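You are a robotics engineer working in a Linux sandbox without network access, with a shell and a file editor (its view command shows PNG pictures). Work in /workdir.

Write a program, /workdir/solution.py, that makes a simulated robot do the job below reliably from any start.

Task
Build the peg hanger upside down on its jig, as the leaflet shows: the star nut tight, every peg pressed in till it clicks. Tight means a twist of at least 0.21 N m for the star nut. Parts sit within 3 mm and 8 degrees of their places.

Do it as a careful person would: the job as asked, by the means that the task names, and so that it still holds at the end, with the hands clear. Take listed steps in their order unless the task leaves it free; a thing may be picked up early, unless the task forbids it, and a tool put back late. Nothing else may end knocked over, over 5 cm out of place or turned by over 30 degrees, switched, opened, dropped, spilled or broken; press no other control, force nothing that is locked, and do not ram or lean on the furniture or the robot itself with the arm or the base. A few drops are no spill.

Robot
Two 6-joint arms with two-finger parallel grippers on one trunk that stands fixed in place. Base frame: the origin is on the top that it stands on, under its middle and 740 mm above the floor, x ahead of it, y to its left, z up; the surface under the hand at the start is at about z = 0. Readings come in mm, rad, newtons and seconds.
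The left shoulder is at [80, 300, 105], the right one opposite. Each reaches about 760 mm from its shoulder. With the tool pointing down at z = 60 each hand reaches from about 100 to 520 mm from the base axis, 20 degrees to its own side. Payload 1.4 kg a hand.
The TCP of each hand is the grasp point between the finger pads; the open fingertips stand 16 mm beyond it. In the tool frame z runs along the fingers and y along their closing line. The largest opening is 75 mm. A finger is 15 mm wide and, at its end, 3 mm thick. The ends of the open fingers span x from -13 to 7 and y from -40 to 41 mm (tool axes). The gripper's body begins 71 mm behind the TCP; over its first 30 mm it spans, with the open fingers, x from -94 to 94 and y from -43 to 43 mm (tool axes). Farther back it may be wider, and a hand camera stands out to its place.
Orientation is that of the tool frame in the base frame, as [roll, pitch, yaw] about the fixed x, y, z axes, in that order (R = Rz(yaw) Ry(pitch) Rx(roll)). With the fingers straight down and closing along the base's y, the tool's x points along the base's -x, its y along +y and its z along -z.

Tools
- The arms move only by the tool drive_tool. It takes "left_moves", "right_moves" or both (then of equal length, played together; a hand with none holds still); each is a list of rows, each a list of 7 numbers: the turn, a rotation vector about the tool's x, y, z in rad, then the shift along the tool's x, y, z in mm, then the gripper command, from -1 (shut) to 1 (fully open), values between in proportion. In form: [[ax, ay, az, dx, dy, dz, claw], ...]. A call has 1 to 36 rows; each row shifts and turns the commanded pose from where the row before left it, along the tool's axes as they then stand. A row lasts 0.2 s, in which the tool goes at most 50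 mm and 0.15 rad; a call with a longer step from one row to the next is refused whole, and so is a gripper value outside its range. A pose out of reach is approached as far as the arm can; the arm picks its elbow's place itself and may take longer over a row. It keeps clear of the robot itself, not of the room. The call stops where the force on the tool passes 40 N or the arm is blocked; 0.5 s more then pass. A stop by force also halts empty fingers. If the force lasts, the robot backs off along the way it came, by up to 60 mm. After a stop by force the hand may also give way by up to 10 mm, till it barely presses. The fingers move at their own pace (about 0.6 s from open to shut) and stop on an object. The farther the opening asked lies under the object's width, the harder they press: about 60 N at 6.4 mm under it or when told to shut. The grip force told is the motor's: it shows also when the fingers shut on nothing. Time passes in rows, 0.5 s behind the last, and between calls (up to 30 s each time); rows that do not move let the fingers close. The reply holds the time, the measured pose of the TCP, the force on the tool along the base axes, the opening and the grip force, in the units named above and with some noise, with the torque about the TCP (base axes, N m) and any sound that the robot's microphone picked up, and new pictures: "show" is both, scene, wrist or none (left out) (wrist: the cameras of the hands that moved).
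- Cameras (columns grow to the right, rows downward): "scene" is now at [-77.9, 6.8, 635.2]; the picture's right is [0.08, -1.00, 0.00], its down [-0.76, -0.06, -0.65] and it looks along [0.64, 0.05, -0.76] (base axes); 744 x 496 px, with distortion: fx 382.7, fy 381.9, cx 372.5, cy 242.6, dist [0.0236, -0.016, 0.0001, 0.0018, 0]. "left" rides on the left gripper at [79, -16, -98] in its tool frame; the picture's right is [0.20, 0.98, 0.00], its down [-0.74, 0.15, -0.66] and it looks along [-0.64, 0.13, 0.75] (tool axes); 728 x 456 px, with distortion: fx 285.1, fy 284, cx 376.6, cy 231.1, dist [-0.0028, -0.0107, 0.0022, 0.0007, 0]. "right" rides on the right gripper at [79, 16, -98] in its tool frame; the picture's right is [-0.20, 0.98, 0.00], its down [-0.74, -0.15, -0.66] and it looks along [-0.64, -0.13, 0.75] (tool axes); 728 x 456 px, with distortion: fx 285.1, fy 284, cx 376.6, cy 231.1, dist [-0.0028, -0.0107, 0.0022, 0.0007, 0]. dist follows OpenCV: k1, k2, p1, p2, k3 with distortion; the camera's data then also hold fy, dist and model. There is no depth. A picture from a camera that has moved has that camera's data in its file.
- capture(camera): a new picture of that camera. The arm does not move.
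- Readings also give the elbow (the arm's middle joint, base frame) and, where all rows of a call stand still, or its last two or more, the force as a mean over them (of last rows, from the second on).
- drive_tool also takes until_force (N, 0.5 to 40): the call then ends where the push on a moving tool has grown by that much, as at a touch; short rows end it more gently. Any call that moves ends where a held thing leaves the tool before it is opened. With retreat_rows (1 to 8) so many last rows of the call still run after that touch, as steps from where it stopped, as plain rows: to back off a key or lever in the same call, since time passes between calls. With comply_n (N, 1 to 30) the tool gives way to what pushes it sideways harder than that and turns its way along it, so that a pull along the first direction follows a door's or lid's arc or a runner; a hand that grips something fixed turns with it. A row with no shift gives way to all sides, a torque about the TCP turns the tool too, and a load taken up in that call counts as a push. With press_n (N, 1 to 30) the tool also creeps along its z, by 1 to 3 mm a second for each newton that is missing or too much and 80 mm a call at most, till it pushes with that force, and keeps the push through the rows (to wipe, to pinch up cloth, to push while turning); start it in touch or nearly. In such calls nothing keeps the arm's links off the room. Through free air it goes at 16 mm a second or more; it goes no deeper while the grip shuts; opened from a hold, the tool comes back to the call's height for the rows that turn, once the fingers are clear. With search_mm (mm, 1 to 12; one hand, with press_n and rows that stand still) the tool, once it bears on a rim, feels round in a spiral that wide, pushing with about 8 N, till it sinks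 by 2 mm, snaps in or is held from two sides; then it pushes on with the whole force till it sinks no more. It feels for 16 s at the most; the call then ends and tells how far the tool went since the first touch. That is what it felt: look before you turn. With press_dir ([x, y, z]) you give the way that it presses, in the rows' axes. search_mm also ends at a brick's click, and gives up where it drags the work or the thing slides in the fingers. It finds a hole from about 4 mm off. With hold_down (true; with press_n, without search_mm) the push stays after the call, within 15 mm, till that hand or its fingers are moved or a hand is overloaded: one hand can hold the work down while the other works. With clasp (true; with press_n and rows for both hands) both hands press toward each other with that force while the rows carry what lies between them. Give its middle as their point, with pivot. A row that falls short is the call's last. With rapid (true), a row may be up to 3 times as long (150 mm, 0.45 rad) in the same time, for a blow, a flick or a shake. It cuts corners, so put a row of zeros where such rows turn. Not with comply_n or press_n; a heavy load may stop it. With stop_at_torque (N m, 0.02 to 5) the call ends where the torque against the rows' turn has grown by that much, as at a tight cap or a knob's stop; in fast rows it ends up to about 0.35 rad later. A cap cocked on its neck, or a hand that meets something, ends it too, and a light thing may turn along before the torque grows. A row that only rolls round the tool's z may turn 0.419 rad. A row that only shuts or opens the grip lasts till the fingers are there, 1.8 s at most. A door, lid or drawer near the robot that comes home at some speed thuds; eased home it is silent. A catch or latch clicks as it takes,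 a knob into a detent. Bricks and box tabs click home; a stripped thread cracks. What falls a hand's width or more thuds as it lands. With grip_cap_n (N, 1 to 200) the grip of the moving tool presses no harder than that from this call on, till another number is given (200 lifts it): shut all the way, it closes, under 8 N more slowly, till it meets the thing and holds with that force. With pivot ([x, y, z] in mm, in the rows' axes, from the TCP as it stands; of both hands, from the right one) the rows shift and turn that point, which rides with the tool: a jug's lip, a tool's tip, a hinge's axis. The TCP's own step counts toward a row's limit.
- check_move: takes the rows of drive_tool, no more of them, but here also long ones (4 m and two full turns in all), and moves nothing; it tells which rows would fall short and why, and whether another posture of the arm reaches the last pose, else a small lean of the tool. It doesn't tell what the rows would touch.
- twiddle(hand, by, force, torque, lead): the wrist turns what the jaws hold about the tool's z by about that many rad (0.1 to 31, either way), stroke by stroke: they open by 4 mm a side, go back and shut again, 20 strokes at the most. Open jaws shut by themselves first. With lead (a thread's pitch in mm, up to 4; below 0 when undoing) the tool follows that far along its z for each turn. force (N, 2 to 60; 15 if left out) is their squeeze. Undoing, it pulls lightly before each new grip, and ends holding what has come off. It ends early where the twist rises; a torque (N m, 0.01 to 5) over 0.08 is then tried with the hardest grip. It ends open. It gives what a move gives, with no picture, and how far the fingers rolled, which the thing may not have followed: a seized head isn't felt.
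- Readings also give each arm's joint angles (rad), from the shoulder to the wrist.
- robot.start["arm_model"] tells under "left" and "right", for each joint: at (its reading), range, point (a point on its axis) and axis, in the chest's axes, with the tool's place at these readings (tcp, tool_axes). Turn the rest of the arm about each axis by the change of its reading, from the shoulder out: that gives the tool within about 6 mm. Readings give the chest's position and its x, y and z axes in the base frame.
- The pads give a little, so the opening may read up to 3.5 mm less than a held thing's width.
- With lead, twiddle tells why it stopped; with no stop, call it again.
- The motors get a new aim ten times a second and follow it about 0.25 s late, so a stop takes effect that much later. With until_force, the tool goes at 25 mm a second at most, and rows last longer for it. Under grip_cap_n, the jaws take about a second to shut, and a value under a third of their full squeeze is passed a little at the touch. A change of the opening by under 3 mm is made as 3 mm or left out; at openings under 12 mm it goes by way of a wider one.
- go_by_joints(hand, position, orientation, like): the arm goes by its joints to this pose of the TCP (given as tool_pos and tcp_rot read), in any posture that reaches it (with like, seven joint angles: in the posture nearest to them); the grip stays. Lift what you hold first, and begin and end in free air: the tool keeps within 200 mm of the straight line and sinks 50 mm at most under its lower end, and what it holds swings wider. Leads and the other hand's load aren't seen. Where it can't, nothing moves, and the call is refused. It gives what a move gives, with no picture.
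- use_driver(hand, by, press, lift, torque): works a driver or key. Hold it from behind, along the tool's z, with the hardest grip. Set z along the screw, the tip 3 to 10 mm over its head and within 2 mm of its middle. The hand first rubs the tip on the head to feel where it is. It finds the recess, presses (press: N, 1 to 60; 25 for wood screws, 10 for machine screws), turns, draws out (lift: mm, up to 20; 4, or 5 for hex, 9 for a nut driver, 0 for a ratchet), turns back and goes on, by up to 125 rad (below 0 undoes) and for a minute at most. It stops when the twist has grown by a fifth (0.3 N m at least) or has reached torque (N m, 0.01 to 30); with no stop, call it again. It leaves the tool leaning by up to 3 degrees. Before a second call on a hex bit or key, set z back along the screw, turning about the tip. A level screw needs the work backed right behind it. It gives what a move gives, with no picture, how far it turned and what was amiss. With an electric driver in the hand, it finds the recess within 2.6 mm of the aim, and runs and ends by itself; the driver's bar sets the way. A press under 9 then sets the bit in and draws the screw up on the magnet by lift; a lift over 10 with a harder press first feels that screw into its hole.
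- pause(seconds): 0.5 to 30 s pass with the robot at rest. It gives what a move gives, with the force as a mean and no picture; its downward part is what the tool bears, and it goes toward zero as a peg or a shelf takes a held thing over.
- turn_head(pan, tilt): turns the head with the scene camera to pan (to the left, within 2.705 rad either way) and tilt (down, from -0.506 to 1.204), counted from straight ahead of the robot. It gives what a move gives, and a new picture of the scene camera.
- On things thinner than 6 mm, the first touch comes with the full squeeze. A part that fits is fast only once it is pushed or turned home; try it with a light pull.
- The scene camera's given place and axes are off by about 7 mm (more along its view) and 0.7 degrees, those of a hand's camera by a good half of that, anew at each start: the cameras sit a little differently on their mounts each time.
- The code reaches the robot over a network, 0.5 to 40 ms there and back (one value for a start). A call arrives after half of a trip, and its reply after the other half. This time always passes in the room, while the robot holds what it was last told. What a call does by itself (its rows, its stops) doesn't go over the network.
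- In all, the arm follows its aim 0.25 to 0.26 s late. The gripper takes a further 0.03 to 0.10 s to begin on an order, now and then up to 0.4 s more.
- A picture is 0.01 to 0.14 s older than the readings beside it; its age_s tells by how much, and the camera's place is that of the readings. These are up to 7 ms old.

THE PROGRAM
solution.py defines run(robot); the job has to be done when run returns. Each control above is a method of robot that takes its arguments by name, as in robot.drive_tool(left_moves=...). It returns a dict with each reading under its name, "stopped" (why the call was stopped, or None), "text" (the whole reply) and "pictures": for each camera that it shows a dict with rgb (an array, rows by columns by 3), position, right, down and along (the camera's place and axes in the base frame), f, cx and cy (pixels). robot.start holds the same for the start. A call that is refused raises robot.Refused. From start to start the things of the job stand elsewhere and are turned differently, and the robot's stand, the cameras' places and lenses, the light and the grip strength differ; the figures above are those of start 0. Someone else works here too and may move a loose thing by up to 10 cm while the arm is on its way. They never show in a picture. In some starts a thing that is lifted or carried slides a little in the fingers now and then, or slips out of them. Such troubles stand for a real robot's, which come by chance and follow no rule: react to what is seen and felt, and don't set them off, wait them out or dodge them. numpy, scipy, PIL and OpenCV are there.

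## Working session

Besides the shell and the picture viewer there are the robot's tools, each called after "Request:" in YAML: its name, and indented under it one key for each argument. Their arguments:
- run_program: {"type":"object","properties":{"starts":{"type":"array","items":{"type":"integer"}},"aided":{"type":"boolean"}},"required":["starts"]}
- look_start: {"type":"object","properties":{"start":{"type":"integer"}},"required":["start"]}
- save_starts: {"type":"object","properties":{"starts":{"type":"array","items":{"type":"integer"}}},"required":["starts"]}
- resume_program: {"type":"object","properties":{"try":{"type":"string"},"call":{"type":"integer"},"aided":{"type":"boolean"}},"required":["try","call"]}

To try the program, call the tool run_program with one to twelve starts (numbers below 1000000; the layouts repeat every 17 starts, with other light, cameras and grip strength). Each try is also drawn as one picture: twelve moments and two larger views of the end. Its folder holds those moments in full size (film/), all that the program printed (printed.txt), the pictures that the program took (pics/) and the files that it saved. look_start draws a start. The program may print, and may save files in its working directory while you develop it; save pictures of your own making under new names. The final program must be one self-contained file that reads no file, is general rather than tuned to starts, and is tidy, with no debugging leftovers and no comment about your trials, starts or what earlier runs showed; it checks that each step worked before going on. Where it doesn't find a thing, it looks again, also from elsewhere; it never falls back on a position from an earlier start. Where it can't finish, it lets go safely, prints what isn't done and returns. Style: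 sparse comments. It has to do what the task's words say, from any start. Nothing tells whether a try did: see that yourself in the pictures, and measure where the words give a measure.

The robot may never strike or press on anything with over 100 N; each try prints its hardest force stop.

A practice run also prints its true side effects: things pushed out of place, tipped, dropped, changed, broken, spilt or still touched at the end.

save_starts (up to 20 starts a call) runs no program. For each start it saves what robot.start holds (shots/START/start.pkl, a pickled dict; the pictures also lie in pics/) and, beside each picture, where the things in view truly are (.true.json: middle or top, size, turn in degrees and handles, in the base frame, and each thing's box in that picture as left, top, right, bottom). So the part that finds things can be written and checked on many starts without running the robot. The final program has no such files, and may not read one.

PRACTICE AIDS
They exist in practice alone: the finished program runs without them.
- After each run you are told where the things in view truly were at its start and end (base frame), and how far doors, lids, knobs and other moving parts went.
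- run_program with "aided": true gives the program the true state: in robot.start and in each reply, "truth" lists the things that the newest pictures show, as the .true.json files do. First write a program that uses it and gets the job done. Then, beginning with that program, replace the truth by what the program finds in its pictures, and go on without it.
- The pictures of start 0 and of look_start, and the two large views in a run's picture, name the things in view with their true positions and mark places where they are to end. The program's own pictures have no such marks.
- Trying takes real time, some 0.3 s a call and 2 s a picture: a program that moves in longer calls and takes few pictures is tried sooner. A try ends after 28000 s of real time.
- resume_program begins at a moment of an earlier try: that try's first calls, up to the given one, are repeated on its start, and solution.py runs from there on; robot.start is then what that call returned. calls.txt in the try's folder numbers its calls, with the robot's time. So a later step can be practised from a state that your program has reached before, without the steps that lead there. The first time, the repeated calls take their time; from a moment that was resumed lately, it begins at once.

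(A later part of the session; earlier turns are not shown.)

```bash
cd /workdir; cat src/c_vision.py
```

```text
# ---------------------------------------------------------------- pictures

def ramp(x, zero, one):
    return np.clip((x - zero) / (one - zero), 0, 1)


def colour_match(rgb, colour):
    """How well each colour (last axis, 0 to 255) fits a material, from 0 to 1."""
    hsv = cv2.cvtColor(np.asarray(rgb, np.float32).reshape(1, -1, 3), cv2.COLOR_RGB2HSV).reshape(rgb.shape)
    h, s, v = hsv[..., 0], hsv[..., 1], hsv[..., 2]

    def hue(middle, half, soft):
        return ramp(np.abs(wrap(h - middle, 360)), half + soft, half)
    if colour == 'teal':
        return hue(178, 12, 8) * ramp(s, .3, .5) * ramp(v, 12, 25)
    if colour == 'white':
        return ramp(s, .42, .28) * ramp(v, 45, 80)
    if colour == 'red':
        return hue(0, 12, 7) * ramp(s, .5, .62) * ramp(v, 25, 45)
    if colour == 'yellow':
        return hue(50, 8, 5) * ramp(s, .62, .75) * ramp(v, 30, 55)
    if colour == 'green':
        return hue(125, 28, 15) * ramp(s, .25, .4) * ramp(v, 15, 30)
    if colour == 'wood':
        return hue(27, 13, 10) * ramp(s, .2, .35)
    return ramp(v, 130, 70) * ramp(s * v, 45, 25)


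class View:
    """One picture, its lens, and the pose of its camera."""

    def __init__(self, picture):
        self.rgb = picture['rgb'].astype(np.float32)
        self.K = np.array([[picture['f'], 0, picture['cx']], [0, picture.get('fy', picture['f']), picture['cy']], [0, 0, 1]])
        self.dist = np.array(picture.get('dist', np.zeros(5)), float)
        axes = np.array([picture['right'], picture['down'], picture['along']]).T
        self.expect(pose(picture['position'], Rotation.from_matrix(axes).as_matrix()))
        self.size = np.array(self.rgb.shape[1::-1])
        self.hidden = np.zeros(self.rgb.shape[:2], bool)
        self.maps = {}

    def expect(self, T, spread=None):
        self.T, self.expected, self.spread = T, T, spread

    def colour(self, name):
        if name not in self.maps:
            self.maps[name] = colour_match(cv2.GaussianBlur(self.rgb, (0, 0), 0.7), name).astype(np.float32)
        return self.maps[name]

    def pixels(self, X):
        """Pixels of points given in the camera's axes."""
        z = np.maximum(X[..., 2], 1.)
        x, y = X[..., 0] / z, X[..., 1] / z
        k1, k2, p1, p2, k3 = self.dist
        r2 = np.minimum(x * x + y * y, 3.)
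        g = 1 + r2 * (k1 + r2 * (k2 + r2 * k3))
        u = x * g + 2 * p1 * x * y + p2 * (r2 + 2 * x * x)
        v = y * g + p1 * (r2 + 2 * y * y) + 2 * p2 * x * y
        return np.stack([u * self.K[0, 0] + self.K[0, 2], v * self.K[1, 1] + self.K[1, 2]], -1)

    def project(self, X):
        return self.pixels(apply(inv(self.T), X))

    def rays(self, uv):
        xy = cv2.undistortPoints(np.asarray(uv, float).reshape(-1, 1, 2), self.K, self.dist).reshape(-1, 2)
        return unit(np.c_[xy, np.ones(len(xy))] @ self.T[:3, :3].T)

    def on_level(self, uv, z):
        d = self.rays(uv)
        return self.T[:3, 3] + d * ((z - self.T[2, 3]) / np.minimum(d[:, 2], -1e-3))[:, None]

    def shows(self, uv, border=3):
        ok = np.all((uv > border) & (uv < self.size - 1 - border), -1)
        ij = np.clip(uv, 0, self.size - 1).round().astype(int)
        return ok & ~self.hidden[ij[..., 1], ij[..., 0]]

    def outline(self, hulls, grow=0):
        """The pixels that convex solids cover; their corners are given in the camera's axes."""
        mask = np.zeros(self.hidden.shape, np.uint8)
        for X in hulls:
            if X[:, 2].min() > 5:
                cv2.fillConvexPoly(mask, cv2.convexHull(np.round(self.pixels(X) * 8).astype(np.int32)), 1, shift=3)
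        return cv2.dilate(mask, cv2.getStructuringElement(cv2.MORPH_ELLIPSE, (2 * grow + 1,) * 2)) > 0

    def covered_by(self, bodies, grow=0):
        return self.outline([apply(b.in_camera(self), X) for b in bodies for X in b.shape.hulls], grow)

    def hide_balls(self, balls):
        mask = self.hidden.astype(np.uint8)
        for X, r in zip(apply(inv(self.T), balls[:, :3]), balls[:, 3]):
            if X[2] > r + 10 and norm(X[:2]) < 1.7 * X[2]:
                size = r * self.K[0, 0] * norm(X) / X[2] ** 2
                cv2.circle(mask, tuple(int(c) for c in self.pixels(X)), int(size) + 2, 1, -1)
        self.hidden = mask > 0


def sample(image, uv):
    uv = uv.astype(np.float32)
    return cv2.remap(image, uv[..., 0], uv[..., 1], cv2.INTER_LINEAR, borderMode=cv2.BORDER_REPLICATE)


# ---------------------------------------------------------------- fitting shapes to edges

def solids_seen(view, bodies):
    """The bodies' convex solids in the camera's axes: planes, centres and radii."""
    parts = []
    for body in bodies:
        C, (planes, centres, radii) = body.in_camera(view), body.shape.solids
        parts.append((planes @ inv(C), apply(C, centres), radii))
    return [np.concatenate(column) for column in zip(*parts)]


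def unhidden(solids, X):
    planes, centres, radii = solids
    free, length = np.ones(len(X), bool), norm(X)
    d = X / length[:, None]
    along = d @ centres.T
    near = (np.sum(centres ** 2, 1) - along ** 2 < radii ** 2) & (along - radii < length[:, None]) & (along + radii > 0)
    i, j = np.nonzero(near)
    if len(i):
        rate = np.einsum('nkc,nc->nk', planes[j, :, :3], d[i])
        t = -planes[j, :, 3] / np.where(np.abs(rate) < 1e-9, 1e-9, rate)
        enter = np.max(np.where(rate < -1e-9, t, 0), 1)
        leave = np.minimum(np.min(np.where(rate >= -1e-9, t, 1e9), 1), length[i])
        free[i[enter < leave]] = False
    return free


class Body:
    """A shape at a pose: in the room, or, if it is held, in the axes of that hand's camera.
    slack holds how far the pose may be off, along and about its own axes."""

    def __init__(self, shape, T, slack=None, held=False):
        self.shape, self.T, self.expected, self.held = shape, T, T, held
        self.slack = None if slack is None else np.array(slack, float)
        self.support = self.seen = 0.
        self.cov = None

    def found(self, least=15):
        return self.seen >= least and self.support > 0.5

    def in_camera(self, view):
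        return self.T if self.held else inv(view.T) @ self.T


def visible_edges(view, body, solids):
    """Indices of the body's edge points that the picture should show, about 3 px apart."""
    e, C = body.shape, body.in_camera(view)
    eye = inv(C)[:3, 3]
    sight = unit(eye - e.points)
    f1, f2 = np.sum(sight * e.normal1, 1), np.sum(sight * e.normal2, 1)
    outline = (f1 > 0) != (f2 > 0)
    narrow = (np.minimum(f1, f2) > 0) & (np.minimum(f1, f2) < 0.1)
    keep = np.where(e.smooth, outline, np.maximum(f1, f2) > 0.03) & ~(narrow & ~e.smooth & (e.inner == 0))
    across = norm(np.cross(sight, e.tangents))
    keep &= (across > 0.3) & (e.rank < across * e.spacing * view.K[0, 0] / norm(eye - e.points) / 3)
    idx = np.nonzero(keep)[0]
    X = apply(C, e.points[idx])
    shown = (X[:, 2] > 15) & view.shows(view.pixels(X))
    idx = idx[shown][unhidden(solids, X[shown])]
    return idx, outline[idx], (e.normal1 + e.normal2)[idx]


def edge_candidates(view, body, solids, reach):
    """For each visible edge point: its pixel, the direction across the edge, and the likely edges on that line."""
    idx, outline, out = visible_edges(view, body, solids)
    if len(idx) < 3:
        return None
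    e, C = body.shape, body.in_camera(view)
    X = apply(C, e.points[idx])
    uv = view.pixels(X)
    along = unit(view.pixels(X + 0.1 * e.tangents[idx] @ C[:3, :3].T) - uv)
    n = along[:, ::-1] * [1, -1]
    rim = e.inner[idx] > 0
    out = np.where(rim[:, None], e.normal2[idx], out)
    n *= np.where(np.sum((view.pixels(X + 0.1 * out @ C[:3, :3].T) - uv) * n, 1) < 0, -1, 1)[:, None]
    steps = np.arange(-reach - 3, reach + 4.)
    line = uv[:, None] + steps[:, None] * n[:, None]
    rgb = sum(sample(view.rgb, line + k * along[:, None]) for k in (-1, 0, 1)) / 3
    slope = (rgb[:, 2:] - rgb[:, :-2]) / 2
    grad = norm(slope)
    mid, low, high = grad[:, 2:-2], grad[:, 1:-3], grad[:, 3:-1]
    where = steps[3:-3] + np.clip(0.5 * (high - low) / np.maximum(2 * mid - low - high, 1e-6), -.5, .5)
    contrast = mid / (norm(rgb[:, 3:-3]) + 40)
    like = (mid >= low) * (mid > high) * contrast ** 2 / (contrast ** 2 + 0.025 ** 2)
    match = sample(view.colour(e.colour), line)
    inside, outside = np.maximum(match[:, :-6], match[:, 1:-5]), match[:, 6:]
    darker = slope[:, 2:-2].sum(-1) < 0
    like *= np.where(rim[:, None], (0.1 + 0.9 * inside) * darker,
                     np.where(outline[:, None], (0.03 + 0.97 * inside) * (1 - 0.6 * outside),
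                              (0.1 + 0.9 * inside) * (0.3 + 0.7 * outside) * 0.6))
    like *= view.shows(line[:, 3:-3], 1)
    best = np.argsort(-like, 1)[:, :4]
    return dict(idx=idx, points=e.points[idx], uv=uv, n=n, weight=e.weight[idx],
                where=np.take_along_axis(where, best, 1), like=np.take_along_axis(like, best, 1))


def edge_pull(view, body, c, sigma):
    """Residuals across the edges, their weights, and their slopes for the body's and the camera's pose."""
    C = body.in_camera(view)
    X = apply(C, c['points'])
    miss = c['where'] - np.sum((view.pixels(X) - c['uv']) * c['n'], 1)[:, None]
    w = c['like'] * np.exp(-0.5 * (miss / sigma) ** 2)
    total = w.sum(1)
    residual = (w * miss).sum(1) / np.maximum(total, 1e-9)
    g = c['n'] * view.K[0, 0] / X[:, 2:]
    g = np.c_[g, -np.sum(g * X[:, :2], 1) / X[:, 2]]
    own = g @ C[:3, :3]
    return residual, total / (total + 0.08), np.c_[own, np.cross(c['points'], own)], -np.c_[g, np.cross(X, g)]


def fit(view, bodies, reaches=(10, 5, 3), blockers=(), steady=False):
    """Moves the camera and the bodies, as far as their slack lets them, till the shapes lie on the picture's edges."""
    loose = [b for b in bodies if b.slack is not None]
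    start = [view.T if steady else view.expected] + [b.expected for b in loose]
    priors = [np.eye(6) * 1e12 if steady else np.linalg.inv(view.spread)]
    priors += [np.diag(b.slack ** -2.) if b.slack.ndim == 1 else np.linalg.inv(b.slack) for b in loose]
    size = 6 * len(start)
    for reach in reaches:
        solids = solids_seen(view, [*bodies, *blockers])
        found = [(b, edge_candidates(view, b, solids, reach)) for b in bodies]
        for sigma in np.geomspace(reach * 0.6, max(reach * 0.2, 0.6), 5):
            H, rhs = np.zeros((size, size)), np.zeros(size)
            for b, c in found:
                if c is None:
                    b.support = b.seen = 0.
                    continue
                residual, w, own, camera = edge_pull(view, b, c, sigma)
                b.seen, b.support = c['weight'].sum(), np.average(w, weights=c['weight'])
                J = np.zeros((len(w), size))
                if not b.held:
                    J[:, :6] = camera
                if b.slack is not None:
                    k = 6 + 6 * loose.index(b)
                    J[:, k:k + 6] = own
                w = w * c['weight'] / (0.5 + sigma) ** 2
                H += J.T @ (J * w[:, None])
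                rhs += J.T @ (w * residual)
            for k, thing in enumerate([view] + loose):
                s = slice(6 * k, 6 * k + 6)
                H[s, s] += priors[k]
                rhs[s] -= priors[k] @ offset(start[k], thing.T)
            cov = np.linalg.inv(H)
            step = cov @ rhs
            for k, thing in list(enumerate([view] + loose))[steady:]:
                thing.T = nudged(thing.T, step[6 * k:6 * k + 6])
                thing.cov = cov[6 * k:6 * k + 6, 6 * k:6 * k + 6]
    return sum(b.support * b.seen for b in bodies)


# ---------------------------------------------------------------- searching a picture

def pattern_scores(view, image, inside, outside, places, yaws):
    """How much more of the image's colour lies at the inside points than at the outside ones, by place and yaw."""
    image = np.where(view.hidden, 0.3, image).astype(np.float32)
    points, to_camera = np.vstack([inside, outside]), inv(view.T)
    origins = apply(to_camera, places).astype(np.float32)[:, None]
    scores = np.zeros((len(places), len(yaws)))
    for k, yaw in enumerate(yaws):
        uv = view.pixels(origins + (points @ (to_camera[:3, :3] @ rz(yaw)).T).astype(np.float32)).astype(np.float32)
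        value = cv2.remap(image, uv[..., 0], uv[..., 1], cv2.INTER_LINEAR, borderValue=0.3)
        scores[:, k] = value[:, :len(inside)].mean(1) - value[:, len(inside):].sum(1) / max(len(outside), 1)
    return scores


def coloured_places(view, image, z, pitch, near, within):
    """Grid points at height z whose pixels have the colour."""
    steps = np.arange(-within, within + 1., pitch)
    X = at_level(np.stack(np.meshgrid(steps, steps), -1).reshape(-1, 2) + near[:2], z)
    C = apply(inv(view.T), X)
    uv = view.pixels(C)
    keep = (C[:, 2] > 30) & (norm(C[:, :2]) < 1.7 * C[:, 2]) & view.shows(uv)
    X, ij = X[keep], uv[keep].round().astype(int)
    X = X[image[ij[:, 1], ij[:, 0]] > 0.4]
    return X[::1 + len(X) // 12000]


def best_places(scores, places, yaws, apart, count, least):
    top, found = scores.max(1), []
    while len(found) < count and len(top) and top.max() > least:
        i = top.argmax()
        found.append((upright(*places[i], yaws[scores[i].argmax()]), top[i]))
        top[norm(places - places[i]) < apart] = -1
    return found


def search(view, shape, rest, near, within, count, yaws, known=None):
    """Likely poses of a shape that lies as in the pose rest, but anywhere and at any of the yaws."""
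    corners = apply(rest, shape.corners)
    low, high = corners.min(0), corners.max(0)
    middle = (low + high) / 2
    hull = corners[ConvexHull(corners[:, :2]).vertices, :2] - middle[:2]
    ends = np.roll(hull, -1, 0)
    run = np.r_[0, np.cumsum(norm(ends - hull))]
    at = np.linspace(0, run[-1], 24, endpoint=False)
    rim = np.stack([np.interp(at, run, np.r_[hull[:, k], hull[0, k]]) for k in (0, 1)], 1)
    away = unit(np.roll(rim, -1, 0) - np.roll(rim, 1, 0))[:, ::-1] * [1, -1]
    narrow = (high - low)[:2].min()
    level = low[2] + min(high[2] - low[2], 22) * .55
    inside = at_level(np.vstack([rim - away * min(.3 * narrow, 6), rim[::3] / 2]), 0)
    outside = at_level(rim + away * (4 + (high[2] - low[2]) * .5 if high[2] - low[2] < 35 else 14), 0)
    image = view.colour(shape.colour) * (1 if known is None else ~known)
    places = coloured_places(view, image, level, 3., near, within)
    if not len(places):
        return []
    scores = pattern_scores(view, image, inside, outside, places, yaws)
    origin = pose(-np.r_[middle[:2], level]) @ rest
    return [T @ origin for T, _ in best_places(scores, places, yaws, max(narrow * .7, 12), count, .3)]
```

```bash
cd /workdir; cat src/d_arm.py
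```

```text
# ---------------------------------------------------------------- keeping clear

FINGER_BALLS = np.array([(x, y, z, r) for z, xs, y, r in (
    (12.5, (-8, -2.5, 3), 1.5, 3), (5, (-12, -5, 2), 2, 3.5), (-3, (-18, -9, 1), 3, 4), (-13, (-27, -18, -9, 0), 4, 5),
    (-25, (-36, -19, -2), 7, 7), (-38, (-46, -25, -4), 10, 9), (-55, (-62, -35, -7), 13, 12),
    (-70, (-80, -44, -10), 12, 15)) for x in xs], float)
PALM_BALLS = np.array([(x, y, -90, 22) for x in (-68, -20) for y in (-28, 0, 28)]
                      + [(-44, 0, -120, 36), (-44, 0, -160, 36), (-85, 0, -105, 25)], float)


def moved_balls(T, balls):
    return np.c_[apply(T, balls[:, :3]), balls[:, 3]]


def hand_balls(hand, gap):
    """Balls that cover the gripper and its camera, in the tool's axes; the fingers come first."""
    finger = FINGER_BALLS + [0, gap / 2, 0, 0]
    camera, root = np.array([87., -17.5 * SIDE[hand], -108]), np.array([-44., 0, -135])
    stalk = [(*(camera + k * (root - camera)), 8) for k in (.18, .3, .42, .54, .66)]
    return np.vstack([finger, finger * [1, -1, 1, 1], PALM_BALLS, [(*camera, 19)], stalk])


def arm_balls(hand, q, on_tool):
    points, axes, T = chain(hand, q)
    links = [(*(points[4] + 75 * axes[4] + k * (points[3] - points[4])), 48) for k in (-.3, .3)]
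    links += [(*(points[i] + k * (points[i - 1] - points[i])), 44) for i, count in ((4, 2), (3, 5))
              for k in np.arange(count) / count]
    return np.vstack([moved_balls(T, on_tool), links])


def upper_arm_balls(hand, q):
    points = chain(hand, q)[0]
    return np.array([(*(points[1] + k * (points[2] - points[1])), 52) for k in np.linspace(-.25, 1, 8)])


class Obstacles:
    """Tells how far balls are from each of a list of things, and (last) from the table and the robot."""

    def __init__(self, things, balls=()):
        groups = [[(thing.T @ T, size) for T, size in thing.shape.blocks] for thing in things]
        groups.append([(pose((0, 0, -500)), (5000, 5000, 500, 0)), (pose((-30, 0, 350)), (70, 70, 350, 70))]
                      + [(pose(base + 70 * UP), (58, 58, 70, 58)) for base in BASE.values()]
                      + [(pose(ball[:3]), (ball[3],) * 4) for ball in balls])
        self.starts = np.cumsum([0] + [len(group) for group in groups[:-1]])
        self.frames = np.array([inv(T)[:3] for group in groups for T, _ in group])
        self.sizes = np.array([size for group in groups for _, size in group], float)

    def gaps(self, balls):
        X = np.abs(self.frames[:, :, :3] @ balls[:, :3].T + self.frames[:, :, 3:])
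        half_x, half_y, half_z, corner = self.sizes.T[:, :, None]
        dx, dy, dz = X[:, 0] - half_x + corner, X[:, 1] - half_y + corner, X[:, 2] - half_z
        level = np.hypot(np.maximum(dx, 0), np.maximum(dy, 0)) + np.minimum(np.maximum(dx, dy), 0) - corner
        gap = np.hypot(np.maximum(level, 0), np.maximum(dz, 0)) + np.minimum(np.maximum(level, dz), 0)
        return np.minimum.reduceat((gap - balls[:, 3]).min(1), self.starts)


# ---------------------------------------------------------------- calibration

class Calibration:
    """A Kalman filter for what lies between readings and truth. For each arm: the joints' offsets, their sag,
    their play (which changes as the arm moves) and the camera's seat; and a level shift of all that is on the table."""
    PLAY = np.array([2, 2.5, 2.5, 3, 3, 3]) * 1e-3
    SPREAD = np.r_[np.array([.8, .9, .9, 3, 2, 2]) * DEG, 0, 1.5e-5, 2e-5, 4e-5, 4e-5, 4e-5, PLAY, 4, 4, 7, [.5 * DEG] * 3]
    FIRST = {'left': 0, 'right': 24}

    def __init__(self):
        self.x = np.zeros(51)
        self.P = np.diag(np.r_[self.SPREAD, self.SPREAD, 9, 9, 1.2 * DEG] ** 2)
        self.last = {}

    def slopes(self, hand, q):
        levers = jacobian(hand, q, apply(forward(hand, q), [-35, 0, -100]))[2] + [0, 250, 220, 40, 0, 0]
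        return np.hstack([np.eye(6), np.diag(levers), np.eye(6)])

    def joint_errors(self, hand, q):
        k = self.FIRST[hand]
        return self.slopes(hand, q) @ self.x[k:k + 18]

    def seat(self, hand):
        k = self.FIRST[hand]
        return self.x[k + 18:k + 24]

    def moved_to(self, hand, q):
        keep = np.exp(-norm(q - self.last.get(hand, q)) / 0.6 - 0.03)
        self.last[hand] = q
        play = self.FIRST[hand] + np.arange(12, 18)
        self.x[play] *= keep
        self.P[play] *= keep
        self.P[:, play] *= keep
        self.P[play, play] += (1 - keep ** 2) * self.PLAY ** 2

    def seat_slopes(self, hand):
        J = np.zeros((6, 51))
        J[:, self.FIRST[hand] + 18:self.FIRST[hand] + 24] = np.eye(6)
        return J

    def camera_slopes(self, hand, q, camera, centre):
        """How the state moves the camera, in its own axes, against the things on the table."""
        J, own = self.seat_slopes(hand), np.kron(np.eye(2), camera[:3, :3].T)
        k = self.FIRST[hand]
        J[:, k:k + 18] = own @ jacobian(hand, q, camera[:3, 3]) @ self.slopes(hand, q)
        J[:, 48:] = -own @ np.array([np.eye(6)[0], np.eye(6)[1], np.r_[np.cross(UP, camera[:3, 3] - centre), UP]]).T
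        return J

    def spread(self, J):
        return J @ self.P @ J.T + np.diag([.15] * 3 + [.03 * DEG] * 3) ** 2

    def learn(self, J, change, cov):
        """Takes in a fit that began with the spread of J, moved the camera by change and left it cov.
        Returns the level shift (x, y, yaw) that is due for the things on the table."""
        before = self.spread(J)
        gain = self.P @ J.T @ np.linalg.inv(before)
        self.x += gain @ change
        self.P -= gain @ (before - cov) @ gain.T
        shift, self.x[48:] = self.x[48:].copy(), 0
        return shift


# ---------------------------------------------------------------- moving an arm

class Trouble(Exception):
    """A step did not go as planned."""


def read_pose(reply, hand):
    return pose(reply[hand + '_tool_pos'], Rotation.from_euler('xyz', reply[hand + '_tcp_rot']).as_matrix())


class Arm:
    """Moves one arm. Joint angles and poses are the true ones, as far as the calibration knows them."""
    FRICTION = np.array([1.5, 4.5, 4.5, 3, 3, 3]) * 1e-3
    WIDEST = 75.

    def __init__(self, link, calibration, hand):
        self.link, self.calibration, self.hand = link, calibration, hand
        self.aim, self.claw = self.reading, 2 * min(self.gap / self.WIDEST, 1) - 1
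        self.camera_seat = inv(read_pose(link.reply, hand)) @ View(link.reply['pictures'][hand]).T
        self.held = self.hold = None

    @property
    def reading(self):
        return inverse(self.hand, read_pose(self.link.reply, self.hand))

    @property
    def q(self):
        return self.reading + self.calibration.joint_errors(self.hand, self.reading)

    @property
    def T(self):
        return forward(self.hand, self.q)

    @property
    def gap(self):
        return self.link.reply[self.hand + '_finger_gap']

    @property
    def mount(self):
        return nudged(self.camera_seat, self.calibration.seat(self.hand))

    def as_read(self, q):
        return q - self.calibration.joint_errors(self.hand, q - self.calibration.joint_errors(self.hand, q))

    def room(self, q):
        """How far these joint angles are from the nearest limit."""
        k = Calibration.FIRST[self.hand]
        return joint_room(q - self.calibration.x[k:k + 6])

    def on_tool(self, gap=None):
        balls = hand_balls(self.hand, self.gap if gap is None else gap)
        return balls if self.held is None else np.vstack([balls, moved_balls(self.hold, self.held.shape.balls)])

    def balls(self):
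        return np.vstack([arm_balls(self.hand, self.q, self.on_tool()), upper_arm_balls(self.hand, self.q)])

    def fingers(self):
        return [Body(FINGERS[side], inv(self.mount) @ pose((0, side * self.gap / 2, 0)), held=True) for side in FINGERS]

    def play(self, aims, **options):
        """Commands the joint readings in aims, one a row."""
        reply = self.link.reply
        for first in range(0, len(aims), 36):
            chunk = aims[first:first + 36]
            poses = [forward(self.hand, q) for q in (self.aim, *chunk)]
            rows = [[*np.roll(offset(A, B), 3).tolist(), self.claw] for A, B in zip(poses, poses[1:])]
            reply = self.link.call('drive_tool', **{self.hand + '_moves': rows}, **options)
            self.aim = chunk[-1]
            if reply['stopped'] or 'out of reach' in reply['text']:
                self.aim = self.reading
                break
        return reply

    def steps(self, path, step):
        """Rows of at most step mm along a path of true joint angles."""
        aims, last = [], self.aim
        for q in map(self.as_read, path):
            if joint_room(q) < 0.003:
                raise Trouble('out of reach')
            between = [forward(self.hand, last + k * (q - last)) for k in np.linspace(0, 1, 7)]
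            moves = np.array([offset(A, B) for A, B in zip(between, between[1:])])
            count = int(6 * max(norm(moves[:, :3]).max() / step, norm(moves[:, 3:]).max() / min(.13, step / 120))) + 1
            aims += [last + (q - last) * (k + 1) / count for k in range(count)]
            last = q
        return aims

    def follow(self, path, step=35., **options):
        reply = self.play(self.steps(path, step), **options)
        if reply['stopped'] or 'out of reach' in reply['text']:
            raise Trouble(f'the {self.hand} arm was stopped on its way')
        return reply

    def straight(self, goal):
        start = self.T
        count = int(norm(goal[:3, 3] - start[:3, 3]) / 12) + 1
        return [inverse(self.hand, pose(start[:3, 3] + (goal - start)[:3, 3] * k, blend(start, goal, k)[:3, :3]))
                for k in np.arange(1, count + 1) / count]

    def slide(self, goal, step=12., **options):
        return self.follow(self.straight(goal), step, **options)

    def settle(self, goal, tolerance, point=(0, 0, 0), tries=5):
        """Leads each joint past its friction till the point (tool axes) lies within tolerance of its goal."""
        wanted = self.as_read(inverse(self.hand, goal))
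        for _ in range(tries):
            if norm((apply(self.T, point) - apply(goal, point)) * [1, 1, .5]) < tolerance:
                return True
            miss = wanted - self.reading
            way = np.sign(miss)
            lead = way * np.maximum(way * (self.aim - self.reading), self.FRICTION)
            aim = np.where(np.abs(miss) > 6e-4, wanted + lead, self.aim)
            self.play([np.clip(aim, Q_LOW, Q_HIGH)] * 2)
        return False

    def open(self, gap):
        self.claw = float(np.clip(2 * gap / self.WIDEST - 1, -1, 1))
        return self.play([self.aim])

    def shut(self, force=200):
        self.claw = -1.
        return self.play([self.aim] * 2, grip_cap_n=force)

    def lifted(self, q, z, inward=0.):
        """Joint angles with the TCP raised to z, leaning out and drawn in as far as that takes."""
        T = forward(self.hand, q)
        out = unit((T[:3, 3] - BASE[self.hand]) * [1, 1, 0])
        for pitch in np.arange(0, 70, 2) * DEG:
            point = T[:3, 3] + UP * max(z - T[2, 3], 0) - out * inward
            higher = inverse(self.hand, pose(point, rotmat(np.cross(out, UP) * pitch) @ T[:3, :3]))
            if self.room(higher) > min(0.05, self.room(q) - 1e-6):
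                return higher
        return None


class Link:
    """The robot, and its newest readings."""

    def __init__(self, robot):
        self.robot, self.reply, self.sounds = robot, robot.start, []

    def call(self, tool, **arguments):
        reply = getattr(self.robot, tool)(**arguments)
        if 'left_tool_pos' in reply:
            self.reply = reply
        return reply
```

```bash
cd /workdir; cat src/e_plan.py
```

```text
# ---------------------------------------------------------------- planning

class Thing:
    """Something on the table. Its state is fixed, loose, held or placed."""

    def __init__(self, kind, T, state='loose'):
        self.kind, self.shape, self.T, self.state = kind, SHAPES[kind], T, state
        self.checked = False


class Grasp:
    """Where the TCP lies in a part's axes, how wide the part is there, and how little that is liked."""

    def __init__(self, point, heading, lean, width, cost=0.):
        R = pointing(heading, lean)
        self.T, self.width, self.lean = pose(point - R @ [-1, 0, 6], R), width, lean
        self.opening, self.cost = width + 17, cost


def lowest_grip(lean):
    """The lowest that the middle of the pads may be over a surface."""
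    return 1.5 + 10 * np.cos(lean) + max(8 * np.sin(lean), -12 * np.sin(lean))


def grasps_of(kind):
    leans = np.arange(0, 51, 5) * DEG
    if kind == 'bar':
        return [Grasp((x, 0, lowest_grip(lean)), heading, lean, 16, cost + abs(lean - .1) * 3 + heading * .2)
                for x, cost in ((36, 0), (48, .3), (80, 1.5)) for heading in (0, np.pi) for lean in (-.35, -.17, *leans)]
    if kind in ('disc', 'nut'):
        floor, width = (4.6, 26) if kind == 'disc' else (0, 33)
        return [Grasp((0, 0, floor + lowest_grip(lean)), heading, lean, width, abs(lean - .2) * 3)
                for heading in np.arange(12) * 30 * DEG + (0 if kind == 'disc' else 0) for lean in leans]
    height = PEG_HEIGHT[kind]
    return [Grasp((0, 0, z), k * np.pi / 2, lean, 13 if k % 2 else 16, cost + abs(lean - .3) * 3 + (0 if k % 2 else .5))
            for k in range(4) for lean in leans for z, cost in ((.4 * height, 0), (.56 * height, .5))]


GRASPS = {kind: grasps_of(kind) for kind in ('bar', 'disc', 'nut', *PEG_HEIGHT)}
ENTRY = dict(bar=PIN_HEIGHT, disc=STUD_Z - PLATE_Z - BAR_TOP, nut=STUD_Z - PLATE_Z - BAR_TOP - DISC_TOP,
             **{colour: STEM for colour in PEG_HEIGHT})
HOPELESS = 1000.


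def clear_above(kind):
    """How far a hand rises to be clear of a part that it has let go."""
    return 22 + PEG_HEIGHT.get(kind, 20) * .7


def approach(arm, goal, grasp, kind, rise, obstacles):
    """The cost of coming down onto a TCP pose, the last rise mm without turning, and the gaps on that way."""
    path = [inverse(arm.hand, shifted(goal, UP * z)) for z in (0, rise / 2, rise)]
    room = min(map(arm.room, path))
    if room < 0.06:
        return None
    over = arm.lifted(path[-1], goal[2, 3] + max(rise, clear_above(kind)))
    if over is None:
        return None
    both = np.vstack([hand_balls(arm.hand, grasp.opening), hand_balls(arm.hand, grasp.width)[:2 * len(FINGER_BALLS)]])
    # The fingertips are meant to come close to what the part lies on.
    both[:, 3] += np.where(both[:, 2] > 10, -3, np.where(both[:, 2] < -80, 4, 0))
    gaps = np.min([obstacles.gaps(arm_balls(arm.hand, q, both)) for q in (*path, (path[-1] + over) / 2, over)], 0)
    reach = norm(goal[:2, 3] - BASE[arm.hand][:2])
    return 0.1 / room + (reach / 450) ** 2 + 2 * max(abs(path[0][5]) - 1.2, 0) + abs(path[0][4]), gaps


def crowding(gap):
    return HOPELESS if gap < 1.5 else 8 / gap


class Options:
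    """The ways in which each arm and grasp can get at each of some poses of a kind of part."""

    def __init__(self, arms, kind, poses, rise, others, grasps=None):
        stand_ins = [Thing(kind, choices[0]) for choices in poses]
        obstacles, self.ways = Obstacles(others + stand_ins), [[] for _ in poses]
        for arm, grasp, (i, choices) in itertools.product(arms, grasps or GRASPS[kind], enumerate(poses)):
            for T in choices:
                way = approach(arm, T @ grasp.T, grasp, kind, rise, obstacles)
                if way:
                    cost, gaps = way
                    fixed = min(gaps[-1], *gaps[:len(others)])
                    if crowding(fixed) < HOPELESS:
                        self.ways[i].append(((arm, grasp), T, cost, fixed, gaps[len(others):-1]))

    def costs(self, i, present):
        """The cost and pose for each (arm, grasp) at pose i, when the poses in present are taken by parts."""
        found = {}
        for key, T, cost, fixed, gaps in self.ways[i]:
            cost += crowding(min([fixed] + [gaps[k] for k in present if k != i]))
            if cost < found.get(key, (HOPELESS,))[0]:
                found[key] = cost, T
        return found


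def plan_step(arms, parts, seats, others):
    """The first move of the cheapest order that brings the parts to the seats: (part, seat's number, arm, grasp).
    Arm and grasp are None if no single grasp will do."""
    kind = parts[0].kind
    picks = Options(arms, kind, [[part.T] for part in parts], STEM + 4 if kind in PEG_HEIGHT else 6, others)
    places = Options(arms, kind, seats, ENTRY[kind] + 9, others)

    @functools.cache
    def best(loose, free):
        if not loose:
            return 0, None
        moves, taken = [], set(range(len(seats))) - free
        for (i, pick), (j, place) in itertools.product([(i, picks.costs(i, loose)) for i in loose],
                                                       [(j, places.costs(j, taken)) for j in free]):
            direct = [(pick[key][0] + place[key][0] + key[1].cost, key) for key in pick if key in place]
            detour = 40 + sum(min([cost for cost, _ in side.values()], default=200) for side in (pick, place))
            cost, key = min(direct + [(detour, (None, None))], key=lambda move: move[0])
            moves.append((cost + best(loose - {i}, free - {j})[0], (parts[i], j, *key)))
        return min(moves, key=lambda move: move[0])
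    return best(frozenset(range(len(parts))), frozenset(range(len(seats))))


def path_margin(arm, path, obstacles, on_tool):
    """The least gap along a path of joint angles, less what is wanted there: more, the farther from its ends."""
    samples = [a + (b - a) * k for a, b in zip(path, path[1:])
               for k in np.linspace(0, 1, int(np.abs(b - a).max() / 0.035) + 2)]
    balls = [arm_balls(arm.hand, q, on_tool) for q in samples]
    gaps = np.array([obstacles.gaps(b).min() for b in balls])
    run = np.r_[0, np.cumsum([norm(b[0, :3] - a[0, :3]) for a, b in zip(balls, balls[1:])])]
    wanted = np.minimum(24, np.minimum(gaps[0] + .15 * run, gaps[-1] + .15 * (run[-1] - run)) - 2)
    return np.min(gaps - wanted), gaps[len(gaps) // 8:-len(gaps) // 8].min(initial=99)


def route(arm, goal, obstacles):
    """A path of joint angles to the goal, over the things on the table."""
    start, on_tool, tried = arm.q, arm.on_tool(), []
    top = max(forward(arm.hand, q)[2, 3] for q in (start, goal))
    for inward, z in [(0, 0)] + list(itertools.product((0, 70, 150), top + np.array([0, 30, 60, 100, 150, 210]))):
        path = [start, arm.lifted(start, z, inward), arm.lifted(goal, z, inward), goal]
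        if any(q is None for q in path):
            continue
        margin, least = path_margin(arm, path, obstacles, on_tool)
        if margin >= 0:
            return path[1:], 38.
        tried.append((margin, least, path[1:]))
    _, least, path = max(tried, key=lambda entry: entry[0], default=(0, 0, None))
    if least < 3:
        raise Trouble(f'no free way for the {arm.hand} arm')
    return path, 12.


def viewpoint(arm, target, obstacles, distance, swing=0., gap=25.):
    """Joint angles from which the hand's camera sees the target from about that far, as steeply as it can."""
    radial = np.arctan2(*(target - BASE[arm.hand])[1::-1])
    sight = np.array([-np.sin(19 * DEG), .1 * SIDE[arm.hand], np.cos(19 * DEG)])
    options = itertools.product(np.arange(0, 61, 4), (0, 20, -20, 40, -40, 65, -65), (0, 25, 50, 90, 140, 200))
    for lean, turn, extra in sorted(options, key=lambda o: o[0] + .6 * abs(o[1]) + .35 * o[2]):
        R = pointing(radial + swing + turn * DEG, lean * DEG)
        q = inverse(arm.hand, pose(target - R @ (arm.camera_seat[:3, 3] + sight * (distance + extra)), R))
        if arm.room(q) > 0.06 and obstacles.gaps(arm_balls(arm.hand, q, arm.on_tool())).min() > gap:
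            return lean + .35 * extra + norm(target - BASE[arm.hand]) / 30, q
    return HOPELESS, None
```

```bash
cd /workdir; cat src/f_eyes.py
```

```text
# ---------------------------------------------------------------- keeping track of the table

def slack_of(T, shift, height, tilt, turn):
    """The covariance, in its own axes, of a pose that may be off by so much sideways, upward, in tilt and in yaw."""
    R = np.kron(np.eye(2), T[:3, :3].T)
    return R @ np.diag([shift, shift, height, tilt, tilt, turn]) ** 2 @ R.T


def body_of(thing):
    if thing.state == 'fixed':
        return Body(thing.shape, thing.T)
    if thing.state == 'placed':
        slack = dict(bar=(.3, .2, .002, .012), disc=(.3, .3, .005, .01), nut=(.3, .5, .01, .15))
        return Body(thing.shape, thing.T, slack_of(thing.T, *slack.get(thing.kind, (.6, .5, .02, .05))))
    slack = (5, .3, .025, .2) if thing.kind in PEG_HEIGHT else (6, .15, .002, .15)
    return Body(thing.shape, thing.T, slack_of(thing.T, *slack))


def turned_round(thing):
    """The other poses that look much like the thing's from afar."""
    if thing.kind == 'bar':
        return [thing.T @ upright(2 * thing.shape.middle[0], 0, 0, np.pi)]
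    turns = dict(nut=(20, 40), disc=()).get(thing.kind, (90,))
    return [thing.T @ upright(0, 0, 0, turn * DEG) for turn in turns]


class Bench:
    """The arms, the things on the table, and the looking that keeps both known."""

    def __init__(self, robot):
        self.link, self.calibration = Link(robot), Calibration()
        self.arms = [Arm(self.link, self.calibration, hand) for hand in HANDS]
        self.things, self.calibrated = [], set()

    def all(self, kind, state=None):
        return [t for t in self.things if t.kind == kind and state in (None, t.state)]

    def standing(self, *but):
        return [t for t in self.things if t.state not in ('held', 'lost') and t not in but]

    def other(self, arm):
        return self.arms[1 - self.arms.index(arm)]

    def obstacles(self, arm, *but):
        return Obstacles(self.standing(*but), self.other(arm).balls())

    @property
    def hub(self):
        return self.all('hub')[0].T

    def go(self, arm, q):
        if q is None:
            raise Trouble('out of reach')
        arm.follow(*route(arm, q, self.obstacles(arm)))

    def park(self, arm):
        heading = SIDE[arm.hand] * 25 * DEG
        q = inverse(arm.hand, pose(BASE[arm.hand] + rz(heading) @ [240, 0, 250], pointing(heading, 30 * DEG)))
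        if np.abs(q - arm.q).max() > 0.15:
            self.go(arm, q)

    def take_turn(self, arm):
        self.park(self.other(arm))
        if arm.hand not in self.calibrated:
            self.calibrate(arm)

    # -------- the head's camera

    def scene_view(self, picture):
        view = View(picture)
        view.expect(view.T, np.diag([10, 10, 14, .015, .015, .015]) ** 2)
        for arm in self.arms:
            view.hide_balls(arm.balls())
        return view

    def scene_views(self):
        for pan, tilt in ((0, .87), (.5, .87), (-.5, .87), (0, 1.15), (1., .95), (-1., .95)):
            yield self.scene_view(self.link.call('turn_head', pan=pan, tilt=tilt)['pictures']['scene'])

    def hub_in(self, view, near, within, yaws):
        """The pose of the hub, as the view's camera is thought to stand, and the better pose of the camera."""
        given, best = view.T, (0, None, None)
        for T, yaw in itertools.product(search(view, SHAPES['disc'], pose(UP * (PLATE_Z - 8)), near, within, 3, [0.]), yaws):
            hub = upright(*T[:2, 3], 0, yaw)
            bodies = [Body(SHAPES[kind], hub) for kind in ('hub', 'jig')]
            up, middle = given[2, :3], apply(inv(given), hub[:3, 3])
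            level = np.array([np.r_[6 * given[0, :3], 0, 0, 0], np.r_[6 * given[1, :3], 0, 0, 0], .12 * np.r_[np.cross(middle, up), up]])
            trial = copy.copy(view)
            trial.expect(given, level.T @ level + view.spread)
            score = fit(trial, bodies, (8, 4, 3) if middle[2] > 450 else (20, 12, 6, 3))
            if score > best[0] and bodies[0].found(30) and bodies[1].support > .4:
                best = score, hub, trial.T
        return best[1:]

    def find_jig(self):
        for view in itertools.chain([self.scene_view(self.link.reply['pictures']['scene'])], self.scene_views()):
            hub, camera = self.hub_in(view, np.array([330, 0]), 420, np.arange(0, 90, 10) * DEG)
            if hub is not None:
                seen = view.T @ inv(camera) @ hub
                seen = upright(*apply(seen, UP * PLATE_Z)[:2], 0, yaw_of(seen))
                self.things = [Thing('hub', seen, 'fixed'), Thing('jig', seen, 'fixed')]
                view.T = seen @ inv(hub) @ camera
                return self.find_leaflet(view)
        raise Trouble('the hub and its jig are not to be seen')

    def find_leaflet(self, view):
        inside = [(0, y, z) for y in np.linspace(-195, 195, 7) for z in np.linspace(15, 282, 5)]
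        outside = [(0, y, z) for y in np.linspace(-200, 200, 7) for z in (-20, 317)]
        outside += [(0, y, z) for y in (-230, 230) for z in np.linspace(10, 290, 6)]
        grid = np.array(list(itertools.product(np.arange(-48, 401., 16), np.arange(-400, 401., 16), [0])))
        places, yaws = grid[norm(grid) > 140] + self.hub[:3, 3], np.arange(-85, 86, 5) * DEG
        scores = pattern_scores(view, view.colour('white'), apply(SHEET, inside), apply(SHEET, outside), places, yaws)
        for T, _ in best_places(scores, places, yaws, 50, 1, .25):
            body = Body(SHAPES['leaflet'], T, slack_of(T, 10, .3, .002, .05))
            fit(view, [body], blockers=[Body(SHAPES['jig'], self.hub)], steady=True)
            self.things = [t for t in self.things if t.kind != 'leaflet'] + [Thing('leaflet', body.T, 'fixed')]

    def align_scene(self, view):
        fit(view, [Body(t.shape, t.T) for t in self.things if t.state == 'placed' or t.kind in ('hub', 'jig')], (12, 6, 3))

    def spot(self, view, kind, count, near, within, rests=(np.eye(4),)):
        """Up to count parts of a kind that the view shows and that are not known yet."""
        shape, found = SHAPES[kind], []
        known = [Body(t.shape, t.T) for t in self.standing()]
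        taken = view.covered_by([b for b in known if b.shape.colour == shape.colour or b.shape is SHAPES['leaflet']], 1)
        for rest in rests:
            yaws = np.arange(0, 360 if kind == 'bar' or rest[2, 2] < .9 else 1, 5) * DEG
            for T in search(view, shape, rest, near, within, count + 4, yaws, taken):
                guess = Thing(kind, T)
                for T in [T] + turned_round(guess):
                    body = Body(shape, T, slack_of(T, 6, .15, .002, .15))
                    fit(view, [body], (8, 4, 3), known, steady=True)
                    if body.found(10):
                        found.append(body)
        kept = []
        for body in sorted(found, key=lambda b: -b.support * b.seen ** .3):
            thing = Thing(kind, body.T)
            balls = moved_balls(body.T, shape.balls * [1, 1, 1, 0])
            if len(kept) < count and Obstacles(self.standing() + kept).gaps(balls).min() > -1:
                kept.append(thing)
        return kept

    def find_stand(self, view):
        """The stand and its nine pegs, from the grid of the pegs' colours."""
        colours = np.max([view.colour(c) for c in PEG_HEIGHT], 0) * ~view.covered_by([body_of(t) for t in self.all('leaflet')], 3)
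        places = coloured_places(view, colours, STAND_TOP + 25, 3., self.hub[:3, 3], 520)
        nodes = STAND_PITCH * np.array(list(itertools.product((-1, 0, 1), (-1, 0, 1), [0])))
        inside = np.array([node + (x, y, z) for node in nodes for x, y, z in
                           ((0, 0, -20), (4, 4, -10), (-4, 4, -10), (4, -4, -10), (-4, -4, -10), (0, 0, 5), (0, 0, 18))])
        yaws = np.arange(0, 90, 2) * DEG
        if not len(places):
            return
        scores = pattern_scores(view, colours, inside, np.zeros((0, 3)), places, yaws)
        for T, _ in best_places(scores, places, yaws, 20, 1, .7):
            stand = Thing('stand', shifted(T, -UP * T[2, 3]))
            poses = [stand.T @ pose(node + UP * STAND_TOP) for node in nodes]
            axes = view.project(np.array([apply(P, np.outer(np.linspace(12, 44, 9), UP)) for P in poses]))
            kinds = ['yellow'] * 4 + ['red'] * 4 + ['green']
            match = np.array([sample(view.colour(kind), axes).mean(1) for kind in kinds])
            if view.shows(axes).mean() > .7:
                self.things += [stand] + [Thing(kinds[i], poses[j]) for i, j in zip(*linear_sum_assignment(-match))]

    def survey(self):
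        wanted = dict(bar=4, disc=1, nut=1)
        for number, view in enumerate(self.scene_views()):
            self.align_scene(view)
            if number == 0:
                self.find_leaflet(view)
            if not self.all('stand'):
                self.find_stand(view)
            for kind, count in wanted.items():
                if len(self.all(kind)) < count:
                    self.things += self.spot(view, kind, count - len(self.all(kind)), self.hub[:3, 3], 600)
            if self.all('stand') and all(len(self.all(kind)) == count for kind, count in wanted.items()):
                return

    # -------- the hands' cameras

    def learn(self, J, view):
        x, y, yaw = self.calibration.learn(J, offset(view.expected, view.T), view.cov)
        if self.things:
            middle = pose(self.hub[:3, 3])
            for thing in self.things:
                thing.T = middle @ upright(x, y, 0, yaw) @ inv(middle) @ thing.T

    def fit_fingers(self, arm, view):
        """Finds the camera's seat from the outline of the open fingers."""
        J, best = self.calibration.seat_slopes(arm.hand), (0, None)
        spread = self.calibration.spread(J)
        for guess in itertools.product(*[(0, -5, 5) if spread[0, 0] > 4 else (0,)] * 2, [0]):
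            trial = copy.copy(view)
            trial.expect(arm.mount, spread)
            trial.T = nudged(trial.T, np.r_[guess, 0, 0, 0])
            bodies = [Body(FINGERS[side], pose((0, side * arm.gap / 2, 0))) for side in FINGERS]
            score = fit(trial, bodies, (14, 8, 4, 3))
            if score > best[0] and min(b.support for b in bodies) > .65:
                best = score, trial
        if best[1]:
            best[1].cov = np.linalg.inv(np.linalg.inv(spread) * .8 + np.linalg.inv(best[1].cov) * .2)
            self.learn(J, best[1])

    def hand_view(self, arm, fingers=False):
        view = View(self.link.call('capture', camera=arm.hand)['pictures'][arm.hand])
        self.calibration.moved_to(arm.hand, arm.reading)
        if fingers:
            self.fit_fingers(arm, view)
        view.slopes = self.calibration.camera_slopes(arm.hand, arm.reading, arm.T @ arm.mount, self.hub[:3, 3])
        view.expect(arm.T @ arm.mount, self.calibration.spread(view.slopes))
        view.hidden = view.covered_by(arm.fingers(), 3)
        view.hidden[-45:] = True
        view.hide_balls(self.other(arm).balls())
        return view

    def calibrate(self, arm):
        """Looks at the hub from several sides."""
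        arm.open(Arm.WIDEST)
        good = 0
        for swing, distance in ((0, 230), (45, 185), (-45, 185), (20, 270), (-20, 200), (0, 300)):
            _, q = viewpoint(arm, apply(self.hub, UP * PLATE_Z), self.obstacles(arm), distance, swing * DEG, 35)
            if q is None:
                continue
            self.go(arm, q)
            view = self.hand_view(arm, fingers=True)
            if not good:
                hub, camera = self.hub_in(view, self.hub[:3, 3], 70, yaw_of(self.hub) + np.array([0, -.06, .06]))
                if hub is None:
                    continue
                view.T = self.hub @ inv(hub) @ camera
            bodies = [Body(t.shape, t.T) for t in self.things if t.kind in ('hub', 'jig')]
            fit(view, bodies, (16, 8, 4, 3) if good else (4, 3), self.blockers(view, 'hub', 'jig'))
            if bodies[0].found() and bodies[1].found():
                self.learn(view.slopes, view)
                good += 1
            if good == 3:
                break
        if not good:
            raise Trouble(f'the {arm.hand} hand does not see the hub')
        self.calibrated.add(arm.hand)

    def in_view(self, view):
        near = []
        for thing in self.standing():
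            X = apply(inv(view.T) @ thing.T, thing.shape.points[::25])
            if thing.kind != 'leaflet' and np.any((X[:, 2] > 15) & (norm(X) < 420) & view.shows(view.pixels(X))):
                near.append(thing)
        return near

    def blockers(self, view, *but):
        return [Body(t.shape, t.T) for t in self.in_view(view) if t.kind not in but]

    def look(self, arm, hold_slack=None):
        """Takes a picture with the hand and brings up to date what it shows. Returns the view and each thing's body."""
        view = self.hand_view(arm)
        bodies = {thing: body_of(thing) for thing in self.in_view(view)}
        if arm.held:
            R = np.kron(np.eye(2), arm.hold[:3, :3].T)
            slack = R @ np.diag(hold_slack or [1, .5, 1, .015, .03, .015]) ** 2 @ R.T
            bodies[arm.held] = Body(arm.held.shape, inv(arm.mount) @ arm.hold, slack, held=True)
        for thing, body in bodies.items():
            if thing.state == 'loose' and not thing.checked:
                bodies[thing] = self.tell_apart(view, thing, [b for b in bodies.values() if b is not body])
        if not bodies:
            return view, bodies
        fit(view, list(bodies.values()), (9, 5, 3))
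        good = [body for body in bodies.values() if body.found(4)]
        if not good:
            return view, bodies
        fit(view, good, (3,), [body for body in bodies.values() if body not in good])
        self.learn(view.slopes, view)
        follow = arm.T @ arm.mount @ inv(view.T)
        for thing, body in bodies.items():
            if body.found() and body.held:
                arm.hold = arm.mount @ body.T
            elif body.found(25) and body.slack is not None:
                thing.T = follow @ body.T
        return view, bodies

    def tell_apart(self, view, thing, blockers):
        """The body of a thing in whichever of its like poses fits the view best."""
        trials = [body_of(Thing(thing.kind, T)) for T in [thing.T] + turned_round(thing)]
        for body in trials:
            trial = copy.copy(view)
            fit(trial, [body], (14, 8, 4, 3), blockers)
            body.T = view.T @ inv(trial.T) @ body.T
        trials.sort(key=lambda body: -body.support)
        lead = trials[0].support - trials[-1].support
        thing.checked = trials[0].found(60) and (thing.kind in ('disc', 'nut') or lead > 0.03)
        return trials[0]
```

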